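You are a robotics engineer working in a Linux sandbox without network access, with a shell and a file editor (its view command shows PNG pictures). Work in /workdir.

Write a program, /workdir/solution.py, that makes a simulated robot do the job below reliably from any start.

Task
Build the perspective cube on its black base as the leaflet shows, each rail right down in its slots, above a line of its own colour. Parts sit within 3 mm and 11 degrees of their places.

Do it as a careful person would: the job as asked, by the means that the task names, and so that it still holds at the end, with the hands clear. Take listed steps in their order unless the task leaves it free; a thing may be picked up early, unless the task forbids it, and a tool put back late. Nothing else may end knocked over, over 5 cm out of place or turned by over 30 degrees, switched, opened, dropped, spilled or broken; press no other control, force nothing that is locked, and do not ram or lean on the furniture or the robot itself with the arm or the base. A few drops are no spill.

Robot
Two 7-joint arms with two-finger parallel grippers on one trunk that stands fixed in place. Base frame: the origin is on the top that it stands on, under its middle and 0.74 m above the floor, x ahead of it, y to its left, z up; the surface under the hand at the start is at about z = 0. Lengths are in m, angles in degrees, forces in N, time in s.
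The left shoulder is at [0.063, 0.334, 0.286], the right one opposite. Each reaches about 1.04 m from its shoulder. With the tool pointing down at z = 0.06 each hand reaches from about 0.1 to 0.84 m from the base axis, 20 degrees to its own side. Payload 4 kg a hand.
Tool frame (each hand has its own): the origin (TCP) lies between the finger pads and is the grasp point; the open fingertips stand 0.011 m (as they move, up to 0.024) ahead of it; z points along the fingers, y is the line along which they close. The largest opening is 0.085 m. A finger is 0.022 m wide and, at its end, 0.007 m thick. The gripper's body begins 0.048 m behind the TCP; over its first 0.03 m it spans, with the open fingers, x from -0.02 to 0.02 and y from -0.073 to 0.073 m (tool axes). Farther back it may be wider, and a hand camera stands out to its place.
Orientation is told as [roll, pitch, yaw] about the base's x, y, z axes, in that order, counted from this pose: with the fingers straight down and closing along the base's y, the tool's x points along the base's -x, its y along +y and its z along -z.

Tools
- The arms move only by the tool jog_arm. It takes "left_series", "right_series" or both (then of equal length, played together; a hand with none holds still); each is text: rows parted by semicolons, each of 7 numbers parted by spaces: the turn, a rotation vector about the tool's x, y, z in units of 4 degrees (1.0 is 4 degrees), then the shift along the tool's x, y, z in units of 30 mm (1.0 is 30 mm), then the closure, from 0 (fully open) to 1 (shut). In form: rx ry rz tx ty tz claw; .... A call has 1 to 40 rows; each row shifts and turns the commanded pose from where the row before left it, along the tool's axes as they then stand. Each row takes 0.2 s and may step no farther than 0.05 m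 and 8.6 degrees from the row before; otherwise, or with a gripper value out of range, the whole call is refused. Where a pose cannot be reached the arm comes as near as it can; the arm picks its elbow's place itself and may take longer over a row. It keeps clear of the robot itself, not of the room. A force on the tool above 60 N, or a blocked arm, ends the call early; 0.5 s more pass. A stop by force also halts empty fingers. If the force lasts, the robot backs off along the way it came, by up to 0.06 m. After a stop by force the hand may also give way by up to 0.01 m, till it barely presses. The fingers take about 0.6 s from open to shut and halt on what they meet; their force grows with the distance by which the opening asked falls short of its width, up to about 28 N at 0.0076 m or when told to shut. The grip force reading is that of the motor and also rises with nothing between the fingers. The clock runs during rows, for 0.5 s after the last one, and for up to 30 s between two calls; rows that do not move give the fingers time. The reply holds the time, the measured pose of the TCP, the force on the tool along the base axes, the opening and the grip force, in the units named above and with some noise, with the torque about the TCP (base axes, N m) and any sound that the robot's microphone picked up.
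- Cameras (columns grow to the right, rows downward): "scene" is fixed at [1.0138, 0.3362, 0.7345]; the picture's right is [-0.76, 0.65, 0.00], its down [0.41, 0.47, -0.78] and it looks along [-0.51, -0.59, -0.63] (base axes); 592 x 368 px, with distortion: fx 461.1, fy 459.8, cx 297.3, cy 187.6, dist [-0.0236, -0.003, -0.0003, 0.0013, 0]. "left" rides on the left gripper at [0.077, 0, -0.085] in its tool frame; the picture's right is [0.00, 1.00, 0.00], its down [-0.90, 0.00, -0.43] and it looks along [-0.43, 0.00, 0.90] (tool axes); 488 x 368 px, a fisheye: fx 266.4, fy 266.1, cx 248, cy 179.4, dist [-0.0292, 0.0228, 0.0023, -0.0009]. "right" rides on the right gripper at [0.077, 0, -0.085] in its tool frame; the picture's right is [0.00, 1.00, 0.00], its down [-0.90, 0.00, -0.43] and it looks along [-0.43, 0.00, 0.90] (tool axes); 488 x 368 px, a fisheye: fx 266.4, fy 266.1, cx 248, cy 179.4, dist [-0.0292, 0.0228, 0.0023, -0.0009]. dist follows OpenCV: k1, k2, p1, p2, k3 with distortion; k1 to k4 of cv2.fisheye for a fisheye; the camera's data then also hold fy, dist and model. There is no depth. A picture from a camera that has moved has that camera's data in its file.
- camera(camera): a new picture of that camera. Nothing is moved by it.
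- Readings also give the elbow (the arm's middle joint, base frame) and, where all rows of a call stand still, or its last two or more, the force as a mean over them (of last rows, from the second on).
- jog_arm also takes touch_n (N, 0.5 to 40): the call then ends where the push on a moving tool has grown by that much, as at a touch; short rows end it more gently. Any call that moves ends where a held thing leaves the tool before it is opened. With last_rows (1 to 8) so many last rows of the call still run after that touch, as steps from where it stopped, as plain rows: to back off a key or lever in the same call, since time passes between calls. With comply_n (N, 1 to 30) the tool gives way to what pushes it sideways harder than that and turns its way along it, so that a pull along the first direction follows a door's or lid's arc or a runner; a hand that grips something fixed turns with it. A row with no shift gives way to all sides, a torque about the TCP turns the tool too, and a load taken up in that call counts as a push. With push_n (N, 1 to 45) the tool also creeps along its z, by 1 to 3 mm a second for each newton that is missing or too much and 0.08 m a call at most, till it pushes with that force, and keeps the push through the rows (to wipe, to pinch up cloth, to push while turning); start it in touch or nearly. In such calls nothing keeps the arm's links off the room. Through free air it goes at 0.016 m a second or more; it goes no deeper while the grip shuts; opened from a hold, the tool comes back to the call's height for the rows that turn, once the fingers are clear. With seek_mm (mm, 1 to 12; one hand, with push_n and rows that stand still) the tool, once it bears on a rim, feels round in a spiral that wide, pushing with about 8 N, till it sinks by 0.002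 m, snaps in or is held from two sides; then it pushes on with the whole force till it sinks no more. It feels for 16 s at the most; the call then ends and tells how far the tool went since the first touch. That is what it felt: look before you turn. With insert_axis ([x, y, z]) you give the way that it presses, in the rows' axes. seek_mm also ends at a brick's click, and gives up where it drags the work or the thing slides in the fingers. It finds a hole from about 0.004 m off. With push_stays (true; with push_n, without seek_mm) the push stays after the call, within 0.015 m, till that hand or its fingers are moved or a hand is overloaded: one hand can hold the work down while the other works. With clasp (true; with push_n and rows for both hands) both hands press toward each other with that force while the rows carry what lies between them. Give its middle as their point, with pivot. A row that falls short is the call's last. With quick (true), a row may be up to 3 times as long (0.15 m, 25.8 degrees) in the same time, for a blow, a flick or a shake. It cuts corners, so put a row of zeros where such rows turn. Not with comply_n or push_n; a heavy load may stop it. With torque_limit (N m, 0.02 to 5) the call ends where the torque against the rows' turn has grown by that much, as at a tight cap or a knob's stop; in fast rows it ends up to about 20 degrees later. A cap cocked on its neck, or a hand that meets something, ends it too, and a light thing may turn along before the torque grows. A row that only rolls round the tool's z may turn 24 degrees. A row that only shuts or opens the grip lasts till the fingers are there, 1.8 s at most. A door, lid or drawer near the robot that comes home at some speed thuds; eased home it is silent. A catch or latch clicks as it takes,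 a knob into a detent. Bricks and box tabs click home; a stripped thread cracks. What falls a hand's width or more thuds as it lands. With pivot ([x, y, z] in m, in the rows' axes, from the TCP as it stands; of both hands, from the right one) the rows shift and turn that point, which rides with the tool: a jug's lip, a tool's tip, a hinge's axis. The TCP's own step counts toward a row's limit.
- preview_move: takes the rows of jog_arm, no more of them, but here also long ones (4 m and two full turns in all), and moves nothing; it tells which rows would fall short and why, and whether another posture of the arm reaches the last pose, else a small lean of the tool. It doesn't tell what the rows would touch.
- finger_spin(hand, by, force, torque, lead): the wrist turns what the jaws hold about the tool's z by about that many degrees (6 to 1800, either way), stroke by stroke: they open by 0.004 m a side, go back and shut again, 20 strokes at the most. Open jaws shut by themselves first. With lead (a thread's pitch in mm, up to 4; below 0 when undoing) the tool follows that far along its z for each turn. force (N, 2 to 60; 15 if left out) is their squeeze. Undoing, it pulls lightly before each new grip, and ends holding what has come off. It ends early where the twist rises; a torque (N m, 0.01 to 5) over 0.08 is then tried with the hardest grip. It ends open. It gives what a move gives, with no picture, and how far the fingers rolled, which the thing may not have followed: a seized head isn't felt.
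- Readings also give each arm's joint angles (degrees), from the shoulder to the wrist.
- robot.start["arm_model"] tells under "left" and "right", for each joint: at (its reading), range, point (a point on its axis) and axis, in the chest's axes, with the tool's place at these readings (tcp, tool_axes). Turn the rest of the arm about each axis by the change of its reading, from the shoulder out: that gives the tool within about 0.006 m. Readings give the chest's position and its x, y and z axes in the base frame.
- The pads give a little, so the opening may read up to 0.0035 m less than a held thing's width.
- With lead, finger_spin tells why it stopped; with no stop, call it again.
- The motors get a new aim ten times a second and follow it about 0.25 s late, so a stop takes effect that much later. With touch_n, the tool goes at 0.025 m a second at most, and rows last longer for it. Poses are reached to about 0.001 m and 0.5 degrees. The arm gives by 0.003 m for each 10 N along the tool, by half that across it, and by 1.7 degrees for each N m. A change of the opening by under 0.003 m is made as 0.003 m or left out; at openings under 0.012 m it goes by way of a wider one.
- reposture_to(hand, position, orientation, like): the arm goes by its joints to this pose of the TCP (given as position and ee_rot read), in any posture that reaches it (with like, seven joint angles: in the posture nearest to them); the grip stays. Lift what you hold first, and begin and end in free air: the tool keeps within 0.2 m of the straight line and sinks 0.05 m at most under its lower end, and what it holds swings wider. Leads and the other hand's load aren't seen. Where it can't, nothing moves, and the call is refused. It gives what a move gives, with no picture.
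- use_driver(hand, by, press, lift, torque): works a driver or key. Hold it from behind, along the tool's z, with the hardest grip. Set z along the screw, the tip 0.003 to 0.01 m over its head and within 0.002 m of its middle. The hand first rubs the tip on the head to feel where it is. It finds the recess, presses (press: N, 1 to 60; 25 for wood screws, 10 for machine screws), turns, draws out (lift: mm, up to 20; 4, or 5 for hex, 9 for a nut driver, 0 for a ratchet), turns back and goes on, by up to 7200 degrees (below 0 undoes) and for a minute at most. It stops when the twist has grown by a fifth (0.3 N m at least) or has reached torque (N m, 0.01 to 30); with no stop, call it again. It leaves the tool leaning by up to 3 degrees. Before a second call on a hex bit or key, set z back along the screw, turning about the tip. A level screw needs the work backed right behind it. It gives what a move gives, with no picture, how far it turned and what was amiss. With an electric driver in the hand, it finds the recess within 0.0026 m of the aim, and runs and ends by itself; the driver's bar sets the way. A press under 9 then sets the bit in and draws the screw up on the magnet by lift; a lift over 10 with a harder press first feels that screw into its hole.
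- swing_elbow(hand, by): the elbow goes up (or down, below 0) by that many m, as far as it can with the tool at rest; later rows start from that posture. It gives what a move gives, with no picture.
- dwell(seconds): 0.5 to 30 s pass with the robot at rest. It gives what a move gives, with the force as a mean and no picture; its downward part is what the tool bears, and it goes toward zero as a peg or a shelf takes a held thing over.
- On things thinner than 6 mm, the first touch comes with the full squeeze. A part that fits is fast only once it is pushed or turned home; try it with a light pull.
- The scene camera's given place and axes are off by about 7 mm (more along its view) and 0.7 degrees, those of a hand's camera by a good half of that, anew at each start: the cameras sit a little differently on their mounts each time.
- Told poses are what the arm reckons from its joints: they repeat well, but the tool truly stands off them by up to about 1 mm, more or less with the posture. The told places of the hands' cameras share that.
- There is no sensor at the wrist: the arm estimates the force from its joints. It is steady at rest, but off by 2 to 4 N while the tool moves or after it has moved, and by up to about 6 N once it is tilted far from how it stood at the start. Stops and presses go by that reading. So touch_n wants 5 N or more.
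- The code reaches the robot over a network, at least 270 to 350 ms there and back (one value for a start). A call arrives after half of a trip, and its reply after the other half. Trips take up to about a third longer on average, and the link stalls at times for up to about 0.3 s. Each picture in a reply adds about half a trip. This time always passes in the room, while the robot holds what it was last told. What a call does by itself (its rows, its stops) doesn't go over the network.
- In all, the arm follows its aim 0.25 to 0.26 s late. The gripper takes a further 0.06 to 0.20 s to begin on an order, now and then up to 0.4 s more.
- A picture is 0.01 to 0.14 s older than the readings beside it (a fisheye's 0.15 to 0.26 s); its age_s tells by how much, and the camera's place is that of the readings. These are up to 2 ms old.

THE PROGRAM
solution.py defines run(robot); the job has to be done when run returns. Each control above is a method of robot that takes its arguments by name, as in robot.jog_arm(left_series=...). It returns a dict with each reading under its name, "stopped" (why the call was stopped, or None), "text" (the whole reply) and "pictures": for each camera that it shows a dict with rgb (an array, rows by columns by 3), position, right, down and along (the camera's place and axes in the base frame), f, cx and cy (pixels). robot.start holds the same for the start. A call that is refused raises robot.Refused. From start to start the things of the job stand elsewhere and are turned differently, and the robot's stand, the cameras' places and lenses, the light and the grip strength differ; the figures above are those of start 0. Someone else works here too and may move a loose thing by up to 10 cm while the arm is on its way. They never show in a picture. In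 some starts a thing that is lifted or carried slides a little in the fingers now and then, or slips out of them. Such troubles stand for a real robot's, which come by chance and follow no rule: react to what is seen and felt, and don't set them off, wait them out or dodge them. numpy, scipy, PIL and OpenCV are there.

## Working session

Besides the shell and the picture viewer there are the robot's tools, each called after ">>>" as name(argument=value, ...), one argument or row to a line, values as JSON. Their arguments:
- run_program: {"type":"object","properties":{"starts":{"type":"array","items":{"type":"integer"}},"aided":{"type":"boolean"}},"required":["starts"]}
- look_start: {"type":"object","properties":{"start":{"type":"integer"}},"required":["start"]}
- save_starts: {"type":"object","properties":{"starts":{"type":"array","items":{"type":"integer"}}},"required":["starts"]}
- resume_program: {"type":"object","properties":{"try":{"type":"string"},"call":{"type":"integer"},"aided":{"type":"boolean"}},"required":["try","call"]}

Start 0 reads:
clock: 0.0
left_position: [0.4593, -0.0188, 0.363]
left_ee_rot: [0.0, 0.0, 0.0]
left_contact_force: [0.0, 0.0, 0.0]
left_torque: [0.0, 0.0, 0.0]
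left_width: 0.0853
left_grasp_force: 0.0
left_joint angles: [35.1, 31.7, -12.5, 53.8, 6.6, 95.0, 134.8]
left_elbow: [0.2431, 0.2082, 0.6441]
right_position: [0.427, -0.5645, 0.3164]
right_ee_rot: [0.0, 0.0, 0.0]
right_contact_force: [0.0, 0.0, 0.0]
right_torque: [0.0, 0.0, 0.0]
right_width: 0.0853
right_grasp_force: 0.1
right_joint angles: [-12.0, 18.4, 29.1, 84.4, -8.9, 79.5, -138.5]
right_elbow: [0.191, -0.364, 0.684]
chest position: [-0.0001, 0.0, 0.2858]
chest axes: [[1.0, -0.0002, 0.0], [0.0002, 1.0, 0.0], [0.0, 0.0, 1.0]]
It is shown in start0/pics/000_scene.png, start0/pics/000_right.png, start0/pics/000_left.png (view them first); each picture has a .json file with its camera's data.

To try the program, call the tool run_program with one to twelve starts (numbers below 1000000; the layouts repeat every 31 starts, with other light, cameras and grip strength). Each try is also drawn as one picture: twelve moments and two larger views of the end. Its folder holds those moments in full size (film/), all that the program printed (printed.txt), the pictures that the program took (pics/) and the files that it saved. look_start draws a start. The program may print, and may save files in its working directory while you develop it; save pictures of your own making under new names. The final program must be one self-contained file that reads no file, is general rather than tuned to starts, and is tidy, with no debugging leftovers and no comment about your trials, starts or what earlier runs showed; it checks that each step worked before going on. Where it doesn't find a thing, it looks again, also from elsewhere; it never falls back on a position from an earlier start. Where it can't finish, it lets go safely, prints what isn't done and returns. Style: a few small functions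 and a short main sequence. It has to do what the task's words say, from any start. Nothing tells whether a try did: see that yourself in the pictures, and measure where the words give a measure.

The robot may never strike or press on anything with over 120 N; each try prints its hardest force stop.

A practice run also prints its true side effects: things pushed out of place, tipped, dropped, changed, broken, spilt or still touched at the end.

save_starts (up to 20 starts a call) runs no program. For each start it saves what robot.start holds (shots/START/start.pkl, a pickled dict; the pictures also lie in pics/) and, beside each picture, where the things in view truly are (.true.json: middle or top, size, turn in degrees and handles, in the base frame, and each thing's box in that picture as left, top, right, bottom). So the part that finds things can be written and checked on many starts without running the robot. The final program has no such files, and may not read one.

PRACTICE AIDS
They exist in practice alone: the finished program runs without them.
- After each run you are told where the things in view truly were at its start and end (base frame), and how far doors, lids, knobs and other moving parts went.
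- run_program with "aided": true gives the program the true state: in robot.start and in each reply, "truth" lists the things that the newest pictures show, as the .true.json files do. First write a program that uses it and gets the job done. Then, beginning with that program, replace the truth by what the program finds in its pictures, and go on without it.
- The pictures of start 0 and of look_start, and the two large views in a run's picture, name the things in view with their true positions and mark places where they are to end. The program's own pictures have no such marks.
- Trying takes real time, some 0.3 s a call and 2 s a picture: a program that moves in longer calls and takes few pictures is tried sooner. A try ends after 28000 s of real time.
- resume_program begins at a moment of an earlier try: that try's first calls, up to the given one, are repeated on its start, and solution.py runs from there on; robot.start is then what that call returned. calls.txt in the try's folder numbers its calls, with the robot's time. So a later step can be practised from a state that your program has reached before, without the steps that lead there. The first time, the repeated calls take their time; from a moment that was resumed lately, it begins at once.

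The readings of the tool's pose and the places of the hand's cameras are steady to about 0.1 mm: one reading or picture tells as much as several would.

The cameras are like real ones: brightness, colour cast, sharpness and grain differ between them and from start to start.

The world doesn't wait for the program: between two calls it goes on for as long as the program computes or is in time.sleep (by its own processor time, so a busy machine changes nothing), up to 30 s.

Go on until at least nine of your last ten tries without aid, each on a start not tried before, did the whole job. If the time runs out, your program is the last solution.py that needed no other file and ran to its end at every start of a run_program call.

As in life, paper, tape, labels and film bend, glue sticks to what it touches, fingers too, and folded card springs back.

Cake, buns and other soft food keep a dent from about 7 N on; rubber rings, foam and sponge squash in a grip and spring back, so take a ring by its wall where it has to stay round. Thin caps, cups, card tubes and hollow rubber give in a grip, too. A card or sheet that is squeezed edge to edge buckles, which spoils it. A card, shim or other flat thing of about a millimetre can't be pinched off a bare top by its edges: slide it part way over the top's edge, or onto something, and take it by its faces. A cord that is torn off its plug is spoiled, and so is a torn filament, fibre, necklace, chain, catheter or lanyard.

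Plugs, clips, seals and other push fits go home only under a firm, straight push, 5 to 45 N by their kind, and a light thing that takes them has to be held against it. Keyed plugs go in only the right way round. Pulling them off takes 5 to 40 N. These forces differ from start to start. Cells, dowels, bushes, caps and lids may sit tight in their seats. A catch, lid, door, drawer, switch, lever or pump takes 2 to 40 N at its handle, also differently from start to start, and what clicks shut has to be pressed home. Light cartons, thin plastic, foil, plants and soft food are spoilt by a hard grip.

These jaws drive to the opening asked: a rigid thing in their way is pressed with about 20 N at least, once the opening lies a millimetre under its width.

```bash
cd /workdir; ls -laR . | head -50; cat start0/pics/*.json; nproc; free -g; python3 -c "import cv2, numpy, scipy, sys; print(cv2.__version__, numpy.__version__, scipy.__version__, sys.version)"; pip list 2>/dev/null
```

```text
.:
total 16
drwxr-xr-x  4 agent agent 4096 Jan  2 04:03 .
drwxr-xr-x 22 root  root  4096 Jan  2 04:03 ..
drwxr-xr-x  2 agent agent 4096 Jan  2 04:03 pics
drwxr-xr-x  3 agent agent 4096 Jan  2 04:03 start0

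./pics:
total 8
drwxr-xr-x 2 agent agent 4096 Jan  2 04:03 .
drwxr-xr-x 4 agent agent 4096 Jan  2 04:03 ..

./start0:
total 12
drwxr-xr-x 3 agent agent 4096 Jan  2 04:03 .
drwxr-xr-x 4 agent agent 4096 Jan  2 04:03 ..
drwxr-xr-x 2 agent agent 4096 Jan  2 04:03 pics

./start0/pics:
total 880
drwxr-xr-x 2 agent agent   4096 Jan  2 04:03 .
drwxr-xr-x 3 agent agent   4096 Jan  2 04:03 ..
-rw-r--r-- 1 agent agent    273 Jan  1  1970 000_left.json
-rw-r--r-- 1 agent agent 257878 Jan  1  1970 000_left.png
-rw-r--r-- 1 agent agent    273 Jan  1  1970 000_right.json
-rw-r--r-- 1 agent agent 258979 Jan  1  1970 000_right.png
-rw-r--r-- 1 agent agent    277 Jan  1  1970 000_scene.json
-rw-r--r-- 1 agent agent 358815 Jan  1  1970 000_scene.png
{"position": [0.3827, -0.0192, 0.4477], "right": [-0.0002, 1.0, 0.0002], "down": [0.9023, 0.0001, 0.4311], "along": [0.4311, 0.0002, -0.9023], "f": 266.4, "cx": 248.0, "cy": 179.4, "fy": 266.1, "dist": [-0.0292, 0.0228, 0.0023, -0.0009], "model": "fisheye", "age_s": 0.204}{"position": [0.3506, -0.564, 0.4013], "right": [-0.0001, 1.0, -0.001], "down": [0.9026, 0.0004, 0.4306], "along": [0.4306, -0.0008, -0.9026], "f": 266.4, "cx": 248.0, "cy": 179.4, "fy": 266.1, "dist": [-0.0292, 0.0228, 0.0023, -0.0009], "model": "fisheye", "age_s": 0.217}{"position": [1.0138, 0.3362, 0.7345], "right": [-0.7571, 0.6533, 0.0], "down": [0.4089, 0.4739, -0.7799], "along": [-0.5095, -0.5905, -0.6259], "f": 461.1, "cx": 297.3, "cy": 187.6, "fy": 459.8, "dist": [-0.0236, -0.003, -0.0003, 0.0013, 0], "model": "radial", "age_s": 0.041}2
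               total        used        free      shared  buff/cache   available
Mem:               3           0           3           0           0           3
Swap:              0           0           0
4.12.0 2.3.5 1.16.1 3.13.15 (main, Aug  5 2026, 12:25:43) [GCC 15.3.0]
```

View /workdir/start0/pics/000_scene.png

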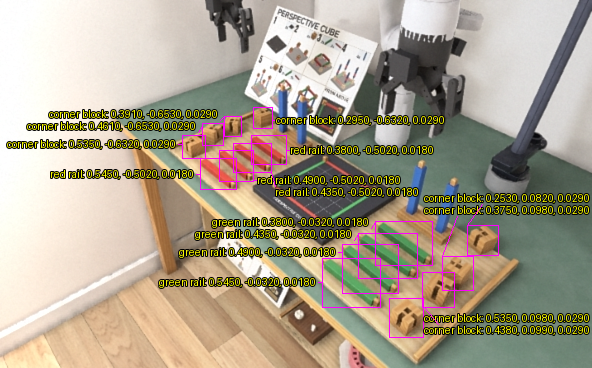

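View /workdir/start0/pics/000_left.png

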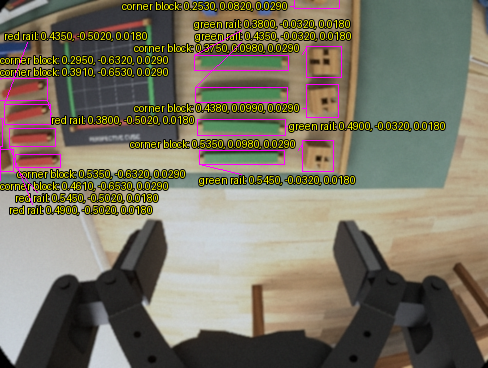

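View /workdir/start0/pics/000_right.png

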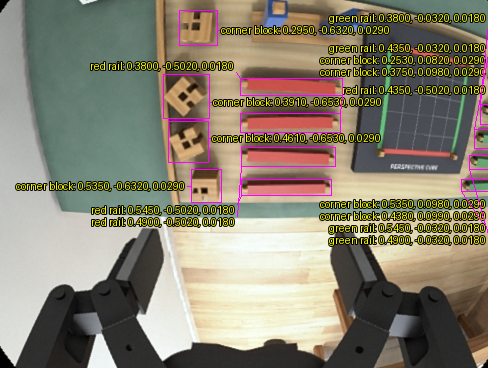

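>>> save_starts(
  starts=[0,1,2,3,4,5,6,7,8,9,10,11,12,13,14,15,16,17,18,19],
)

```text
shots/0: start.pkl, pics/000_scene.true.json, pics/000_right.true.json, pics/000_left.true.json
shots/1: start.pkl, pics/000_scene.true.json, pics/000_right.true.json, pics/000_left.true.json
shots/2: start.pkl, pics/000_scene.true.json, pics/000_right.true.json, pics/000_left.true.json
shots/3: start.pkl, pics/000_scene.true.json, pics/000_right.true.json, pics/000_left.true.json
shots/4: start.pkl, pics/000_scene.true.json, pics/000_right.true.json, pics/000_left.true.json
shots/5: start.pkl, pics/000_scene.true.json, pics/000_right.true.json, pics/000_left.true.json
shots/6: start.pkl, pics/000_scene.true.json, pics/000_right.true.json, pics/000_left.true.json
shots/7: start.pkl, pics/000_scene.true.json, pics/000_right.true.json, pics/000_left.true.json
shots/8: start.pkl, pics/000_scene.true.json, pics/000_right.true.json, pics/000_left.true.json
shots/9: start.pkl, pics/000_scene.true.json, pics/000_right.true.json, pics/000_left.true.json
shots/10: start.pkl, pics/000_scene.true.json, pics/000_right.true.json, pics/000_left.true.json
shots/11: start.pkl, pics/000_scene.true.json, pics/000_right.true.json, pics/000_left.true.json
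shots/12: start.pkl, pics/000_scene.true.json, pics/000_right.true.json, pics/000_left.true.json
shots/13: start.pkl, pics/000_scene.true.json, pics/000_right.true.json, pics/000_left.true.json
shots/14: start.pkl, pics/000_scene.true.json, pics/000_right.true.json, pics/000_left.true.json
shots/15: start.pkl, pics/000_scene.true.json, pics/000_right.true.json, pics/000_left.true.json
shots/16: start.pkl, pics/000_scene.true.json, pics/000_right.true.json, pics/000_left.true.json
shots/17: start.pkl, pics/000_scene.true.json, pics/000_right.true.json, pics/000_left.true.json
shots/18: start.pkl, pics/000_scene.true.json, pics/000_right.true.json, pics/000_left.true.json
shots/19: start.pkl, pics/000_scene.true.json, pics/000_right.true.json, pics/000_left.true.json
```

>>> save_starts(
  starts=[20,21,22,23,24,25,26,27,28,29,30],
)

```text
shots/20: start.pkl, pics/000_scene.true.json, pics/000_right.true.json, pics/000_left.true.json
shots/21: start.pkl, pics/000_scene.true.json, pics/000_right.true.json, pics/000_left.true.json
shots/22: start.pkl, pics/000_scene.true.json, pics/000_right.true.json, pics/000_left.true.json
shots/23: start.pkl, pics/000_scene.true.json, pics/000_right.true.json, pics/000_left.true.json
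shots/24: start.pkl, pics/000_scene.true.json, pics/000_right.true.json, pics/000_left.true.json
shots/25: start.pkl, pics/000_scene.true.json, pics/000_right.true.json, pics/000_left.true.json
shots/26: start.pkl, pics/000_scene.true.json, pics/000_right.true.json, pics/000_left.true.json
shots/27: start.pkl, pics/000_scene.true.json, pics/000_right.true.json, pics/000_left.true.json
shots/28: start.pkl, pics/000_scene.true.json, pics/000_right.true.json, pics/000_left.true.json
shots/29: start.pkl, pics/000_scene.true.json, pics/000_right.true.json, pics/000_left.true.json
shots/30: start.pkl, pics/000_scene.true.json, pics/000_right.true.json, pics/000_left.true.json
```

```bash
cd /workdir; ls -R shots/0; cat shots/0/pics/000_scene.true.json; echo; python3 -c "
import pickle
d=pickle.load(open('shots/0/start.pkl','rb'))
for k,v in d.items():
    if k=='pictures':
        for c,p in v.items(): print(c,{a:(b if a!='rgb' else b.shape) for a,b in p.items()})
    else: print(k,':',v)
"
```

```text
shots/0:
pics
start.pkl

shots/0/pics:
000_left.json
000_left.png
000_left.true.json
000_right.json
000_right.png
000_right.true.json
000_scene.json
000_scene.png
000_scene.true.json
{"time_s": 0.0, "things": [{"name": "corner block", "centre": [0.535, -0.632, 0.029], "size": [0.04, 0.04, 0.04], "yaw": -90.0, "tilt": 0, "foot_top_z": [0.009, 0.049], "box": [182, 135, 205, 158]}, {"name": "corner block", "centre": [0.461, -0.653, 0.029], "size": [0.04, 0.04, 0.04], "yaw": 112.0, "tilt": 0, "foot_top_z": [0.009, 0.049], "box": [202, 123, 223, 145]}, {"name": "corner block", "centre": [0.391, -0.653, 0.029], "size": [0.04, 0.04, 0.04], "yaw": 42.0, "tilt": 0, "foot_top_z": [0.009, 0.049], "box": [224, 116, 241, 136]}, {"name": "corner block", "centre": [0.295, -0.632, 0.029], "size":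 [0.04, 0.04, 0.04], "yaw": 174.0, "tilt": 0, "foot_top_z": [0.009, 0.049], "box": [253, 107, 272, 128]}, {"name": "corner block", "centre": [0.535, 0.098, 0.029], "size": [0.04, 0.04, 0.04], "yaw": -2.0, "tilt": 0, "foot_top_z": [0.009, 0.049], "box": [389, 298, 423, 337]}, {"name": "corner block", "centre": [0.438, 0.099, 0.029], "size": [0.04, 0.04, 0.04], "yaw": 12.0, "tilt": 0, "foot_top_z": [0.009, 0.049], "box": [422, 272, 454, 307]}, {"name": "corner block", "centre": [0.375, 0.098, 0.029], "size": [0.04, 0.04, 0.04], "yaw": -175.0, "tilt": 0, "foot_top_z": [0.009, 0.049], "box": [442, 256, 473, 290]}, {"name": "corner block", "centre": [0.253, 0.082, 0.029], "size": [0.04, 0.04, 0.04], "yaw": -104.0, "tilt": 0, "foot_top_z": [0.009, 0.049], "box": [467, 225, 498, 255]}, {"name": "red rail", "centre": [0.545, -0.502, 0.018], "size": [0.148, 0.018, 0.018], "yaw": -89.0, "tilt": 0, "foot_top_z": [0.009, 0.027], "box": [200, 158, 236, 189]}, {"name": "red rail", "centre": [0.49, -0.502, 0.018], "size": [0.148, 0.018, 0.018], "yaw": -92.0, "tilt": 0, "foot_top_z": [0.009, 0.027], "box": [219, 150, 253, 181]}, {"name": "red rail", "centre": [0.435, -0.502, 0.018], "size": [0.148, 0.018, 0.018], "yaw": -88.0, "tilt": 0, "foot_top_z": [0.009, 0.027], "box": [233, 143, 271, 172]}, {"name": "red rail", "centre": [0.38, -0.502, 0.018], "size": [0.148, 0.018, 0.018], "yaw": -91.0, "tilt": 0, "foot_top_z": [0.009, 0.027], "box": [251, 135, 286, 164]}, {"name": "green rail", "centre": [0.545, -0.032, 0.018], "size": [0.148, 0.018, 0.018], "yaw": -89.0, "tilt": 0, "foot_top_z": [0.009, 0.027], "box": [322, 258, 380, 307]}, {"name": "green rail", "centre": [0.49, -0.032, 0.018], "size": [0.148, 0.018, 0.018], "yaw": -92.0, "tilt": 0, "foot_top_z": [0.009, 0.027], "box": [342, 244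, 398, 293]}, {"name": "green rail", "centre": [0.435, -0.032, 0.018], "size": [0.148, 0.018, 0.018], "yaw": -88.0, "tilt": 0, "foot_top_z": [0.009, 0.027], "box": [358, 233, 417, 278]}, {"name": "green rail", "centre": [0.38, -0.032, 0.018], "size": [0.148, 0.018, 0.018], "yaw": -91.0, "tilt": 0, "foot_top_z": [0.009, 0.027], "box": [375, 221, 432, 265]}]}
stopped : None
text : clock: 0.0
left_position: [0.4593, -0.0188, 0.363]
left_ee_rot: [0.0, 0.0, 0.0]
left_contact_force: [0.0, 0.0, 0.0]
left_torque: [0.0, 0.0, 0.0]
left_width: 0.0853
left_grasp_force: 0.0
left_joint angles: [35.1, 31.7, -12.5, 53.8, 6.6, 95.0, 134.8]
left_elbow: [0.2431, 0.2082, 0.6441]
right_position: [0.427, -0.5645, 0.3164]
right_ee_rot: [0.0, 0.0, 0.0]
right_contact_force: [0.0, 0.0, 0.0]
right_torque: [0.0, 0.0, 0.0]
right_width: 0.0853
right_grasp_force: 0.1
right_joint angles: [-12.0, 18.4, 29.1, 84.4, -8.9, 79.5, -138.5]
right_elbow: [0.191, -0.364, 0.684]
chest position: [-0.0001, 0.0, 0.2858]
chest axes: [[1.0, -0.0002, 0.0], [0.0002, 1.0, 0.0], [0.0, 0.0, 1.0]]
clock : 0.0
left_position : [0.4593, -0.0188, 0.363]
left_ee_rot : [0.0, 0.0, 0.0]
left_contact_force : [0.0, 0.0, 0.0]
left_torque : [0.0, 0.0, 0.0]
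left_width : 0.0853
left_grasp_force : 0.0
left_joint angles : [35.1, 31.7, -12.5, 53.8, 6.6, 95.0, 134.8]
left_elbow : [0.2431, 0.2082, 0.6441]
right_position : [0.427, -0.5645, 0.3164]
right_ee_rot : [0.0, 0.0, 0.0]
right_contact_force : [0.0, 0.0, 0.0]
right_torque : [0.0, 0.0, 0.0]
right_width : 0.0853
right_grasp_force : 0.1
right_joint angles : [-12.0, 18.4, 29.1, 84.4, -8.9, 79.5, -138.5]
right_elbow : [0.191, -0.364, 0.684]
chest position : [-0.0001, 0.0, 0.2858]
chest axes : [[1.0, -0.0002, 0.0], [0.0002, 1.0, 0.0], [0.0, 0.0, 1.0]]
scene {'position': array([1.0138, 0.3362, 0.7345]), 'right': array([-0.7571,  0.6533,  0.    ]), 'down': array([ 0.4089,  0.4739, -0.7799]), 'along': array([-0.5095, -0.5905, -0.6259]), 'f': 461.1, 'cx': 297.3, 'cy': 187.6, 'fy': 459.8, 'dist': array([-0.0236, -0.003 , -0.0003,  0.0013,  0.    ]), 'model': 'radial', 'age_s': 0.041, 'rgb': (368, 592, 3)}
right {'position': array([ 0.3506, -0.564 ,  0.4013]), 'right': array([-1.e-04,  1.e+00, -1.e-03]), 'down': array([9.026e-01, 4.000e-04, 4.306e-01]), 'along': array([ 4.306e-01, -8.000e-04, -9.026e-01]), 'f': 266.4, 'cx': 248.0, 'cy': 179.4, 'fy': 266.1, 'dist': array([-0.0292,  0.0228,  0.0023, -0.0009]), 'model': 'fisheye', 'age_s': 0.217, 'rgb': (368, 488, 3)}
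left {'position': array([ 0.3827, -0.0192,  0.4477]), 'right': array([-2.e-04,  1.e+00,  2.e-04]), 'down': array([9.023e-01, 1.000e-04, 4.311e-01]), 'along': array([ 4.311e-01,  2.000e-04, -9.023e-01]), 'f': 266.4, 'cx': 248.0, 'cy': 179.4, 'fy': 266.1, 'dist': array([-0.0292,  0.0228,  0.0023, -0.0009]), 'model': 'fisheye', 'age_s': 0.204, 'rgb': (368, 488, 3)}
arm_model : {'left': {'at': [35.07, 31.74, -12.51, 53.83, 6.58, 95.01, 134.84], 'range': [[-175.0, 175.0], [-126.0, 126.0], [-175.0, 175.0], [2.0, 145.0], [-175.0, 175.0], [-117.0, 117.0], [-175.0, 175.0]], 'point': [[0.06, 0.33, -0.1283], [0.0631, 0.3344, 0.0], [0.1573, 0.276, 0.1789], [0.2434, 0.208, 0.3586], [0.3852, 0.0563, 0.3775], [0.4595, -0.0187, 0.3867], [0.4593, -0.0188, 0.2193]], 'axis': [[0.0, 0.0, -1.0], [0.5746, 0.8185, 0.0], [0.4306, -0.3023, 0.8504], [0.7117, 0.6932, -0.114], [0.7022, -0.7066, 0.0872], [0.7093, 0.7049, 0.0002], [0.0, 0.0003, -1.0]], 'slides': [False, False, False, False, False, False, False], 'tcp': [0.4593, -0.0187, 0.0772], 'tool_axes': [[-1.0, 0.0003, 0.0], [0.0003, 1.0, 0.0003], [0.0, 0.0003, -1.0]]}, 'right': {'at': [-12.01, 18.39, 29.12, 84.43, -8.94, 79.5, -138.51], 'range': [[-175.0, 175.0], [-126.0, 126.0], [-175.0, 175.0], [2.0, 145.0], [-175.0, 175.0], [-117.0, 117.0], [-175.0, 175.0]], 'point': [[0.06, -0.33, -0.1283], [0.0589, -0.3353, 0.0], [0.1225, -0.3553, 0.1997], [0.1914, -0.3643, 0.3983], [0.3489, -0.4953, 0.3594], [0.427, -0.5642, 0.3401], [0.427, -0.5642, 0.1727]], 'axis': [[0.0, 0.0, 1.0], [0.208, 0.9781, 0.0], [-0.3085, 0.0656, -0.949], [0.6335, 0.7584, -0.1535], [-0.7362, 0.6518, 0.1821], [0.6628, 0.7488, -0.0008], [0.0004, 0.0007, 1.0]], 'slides': [False, False, False, False, False, False, False], 'tcp': [0.427, -0.5643, 0.0306], 'tool_axes': [[-1.0, 0.0003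, 0.0004], [0.0003, 1.0, -0.0007], [-0.0004, -0.0007, -1.0]]}}
```

```bash
cd /workdir; mkdir -p v; python3 -c "
import cv2
im=cv2.imread('shots/0/pics/000_scene.png')
cv2.imwrite('v/a.png',cv2.resize(im,None,fx=3,fy=3,interpolation=cv2.INTER_CUBIC))
cv2.imwrite('v/b.png',cv2.resize(im[0:150,240:390],None,fx=7,fy=7,interpolation=cv2.INTER_CUBIC))
"
```

```text
(no output)
```

View /workdir/v/a.png

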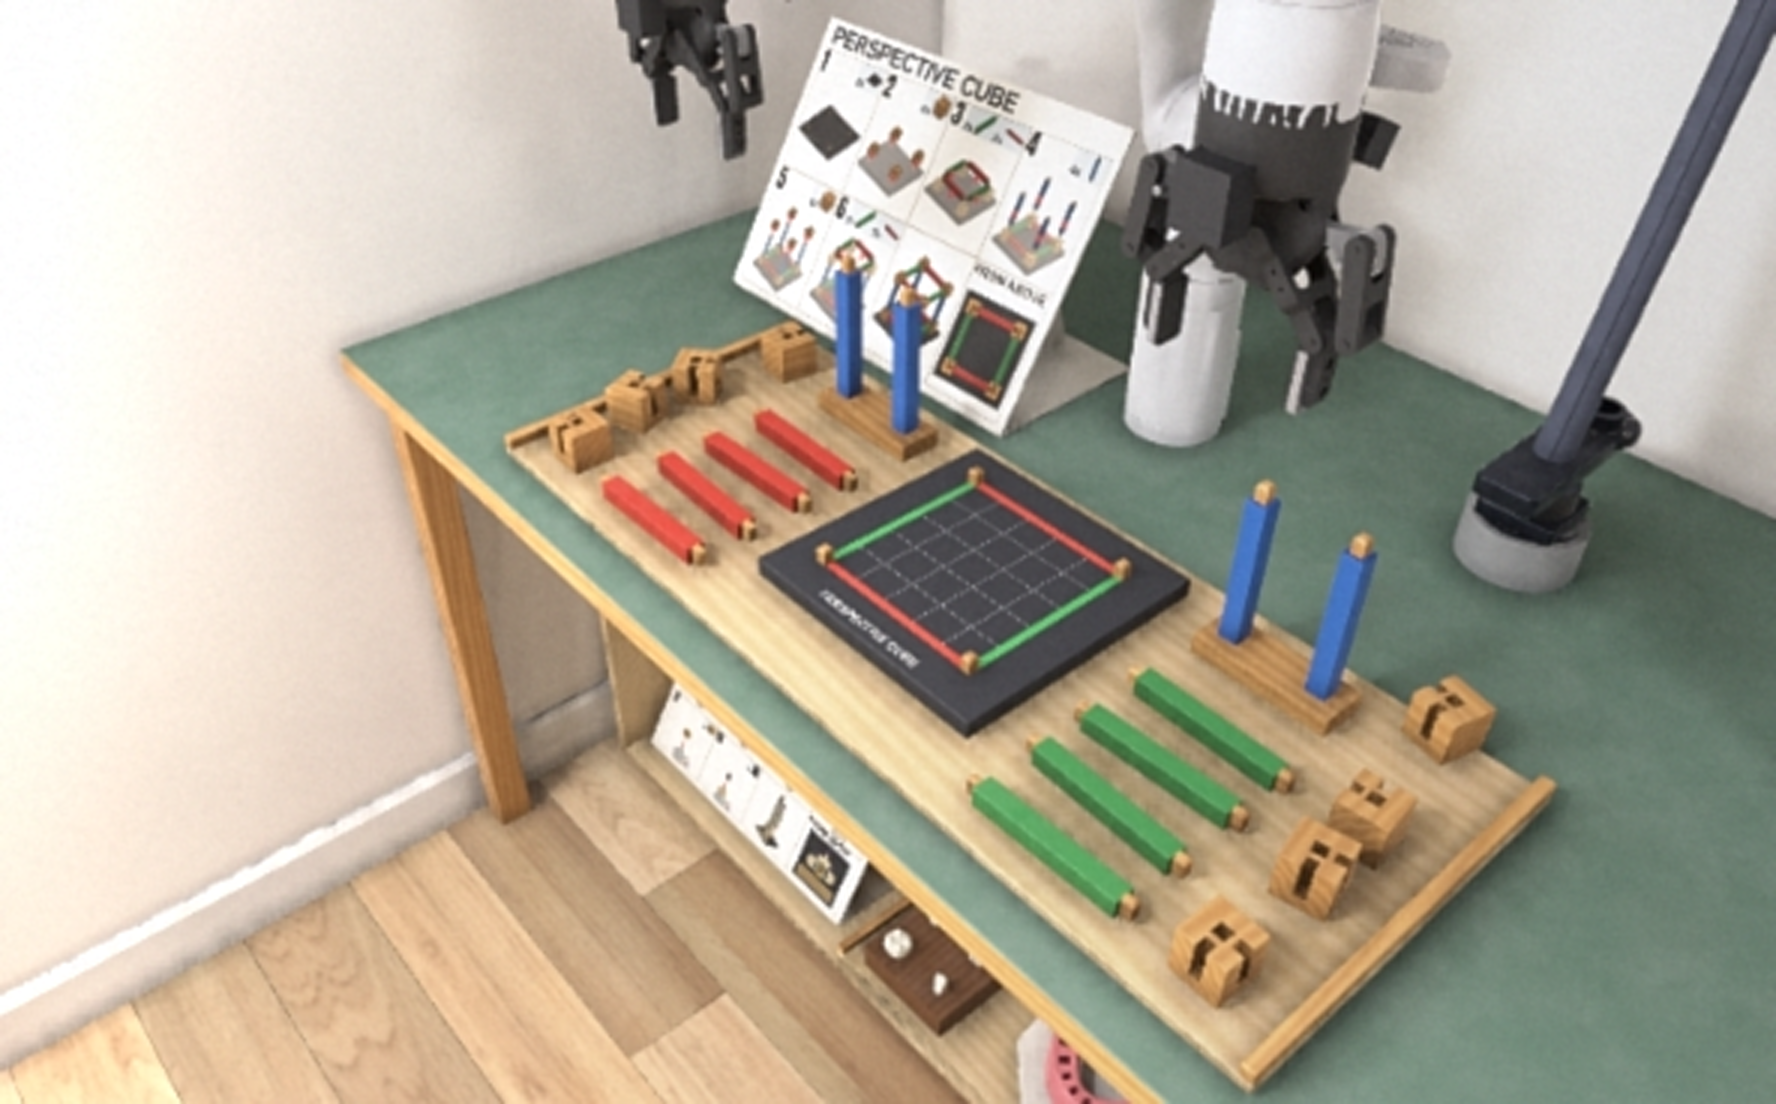

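View /workdir/v/b.png

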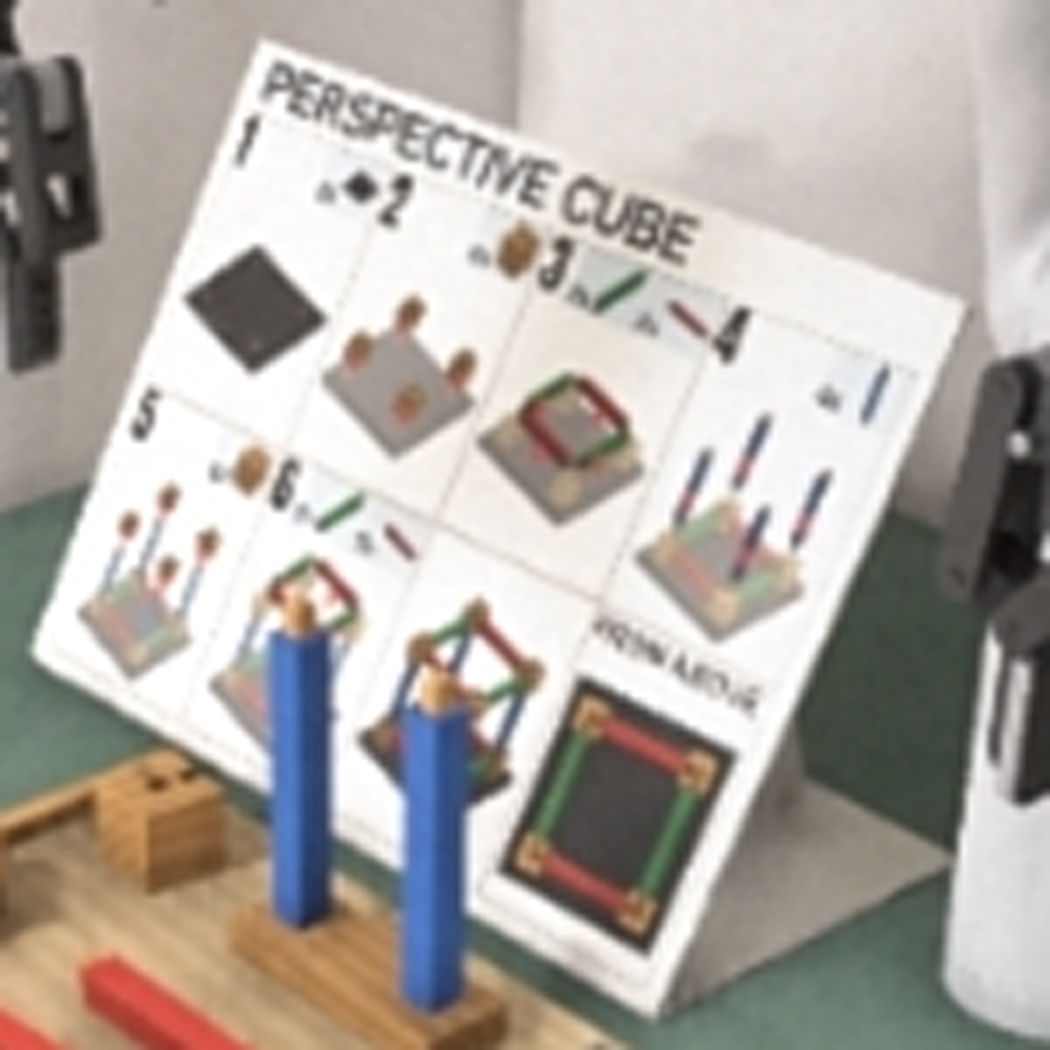

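```bash
cd /workdir; python3 -c "
import cv2, numpy as np
for n,rng in enumerate([range(0,12),range(12,24),range(24,31)]):
    ims=[cv2.imread(f'shots/{i}/pics/000_scene.png') for i in rng]
    for im,i in zip(ims,rng): cv2.putText(im,str(i),(5,25),0,0.9,(0,0,255),2)
    while len(ims)%3: ims.append(ims[0]*0)
    print([im.shape for im in ims])
    cv2.imwrite(f'v/m{n}.png',np.vstack([np.hstack(ims[k:k+3]) for k in range(0,len(ims),3)]))
a=[cv2.resize(cv2.imread(f'shots/0/pics/000_{c}.png'),None,fx=2,fy=2,interpolation=cv2.INTER_CUBIC) for c in ('right','left')]
cv2.imwrite('v/a.png',np.hstack(a))
"
```

```text
[(368, 592, 3), (368, 592, 3), (368, 592, 3), (368, 592, 3), (368, 592, 3), (368, 592, 3), (368, 592, 3), (368, 592, 3), (368, 592, 3), (368, 592, 3), (368, 592, 3), (368, 592, 3)]
[(368, 592, 3), (368, 592, 3), (368, 592, 3), (368, 592, 3), (368, 592, 3), (368, 592, 3), (368, 592, 3), (368, 592, 3), (368, 592, 3), (368, 592, 3), (368, 592, 3), (368, 592, 3)]
[(368, 592, 3), (368, 592, 3), (368, 592, 3), (368, 592, 3), (368, 592, 3), (368, 592, 3), (368, 592, 3), (368, 592, 3), (368, 592, 3)]
```

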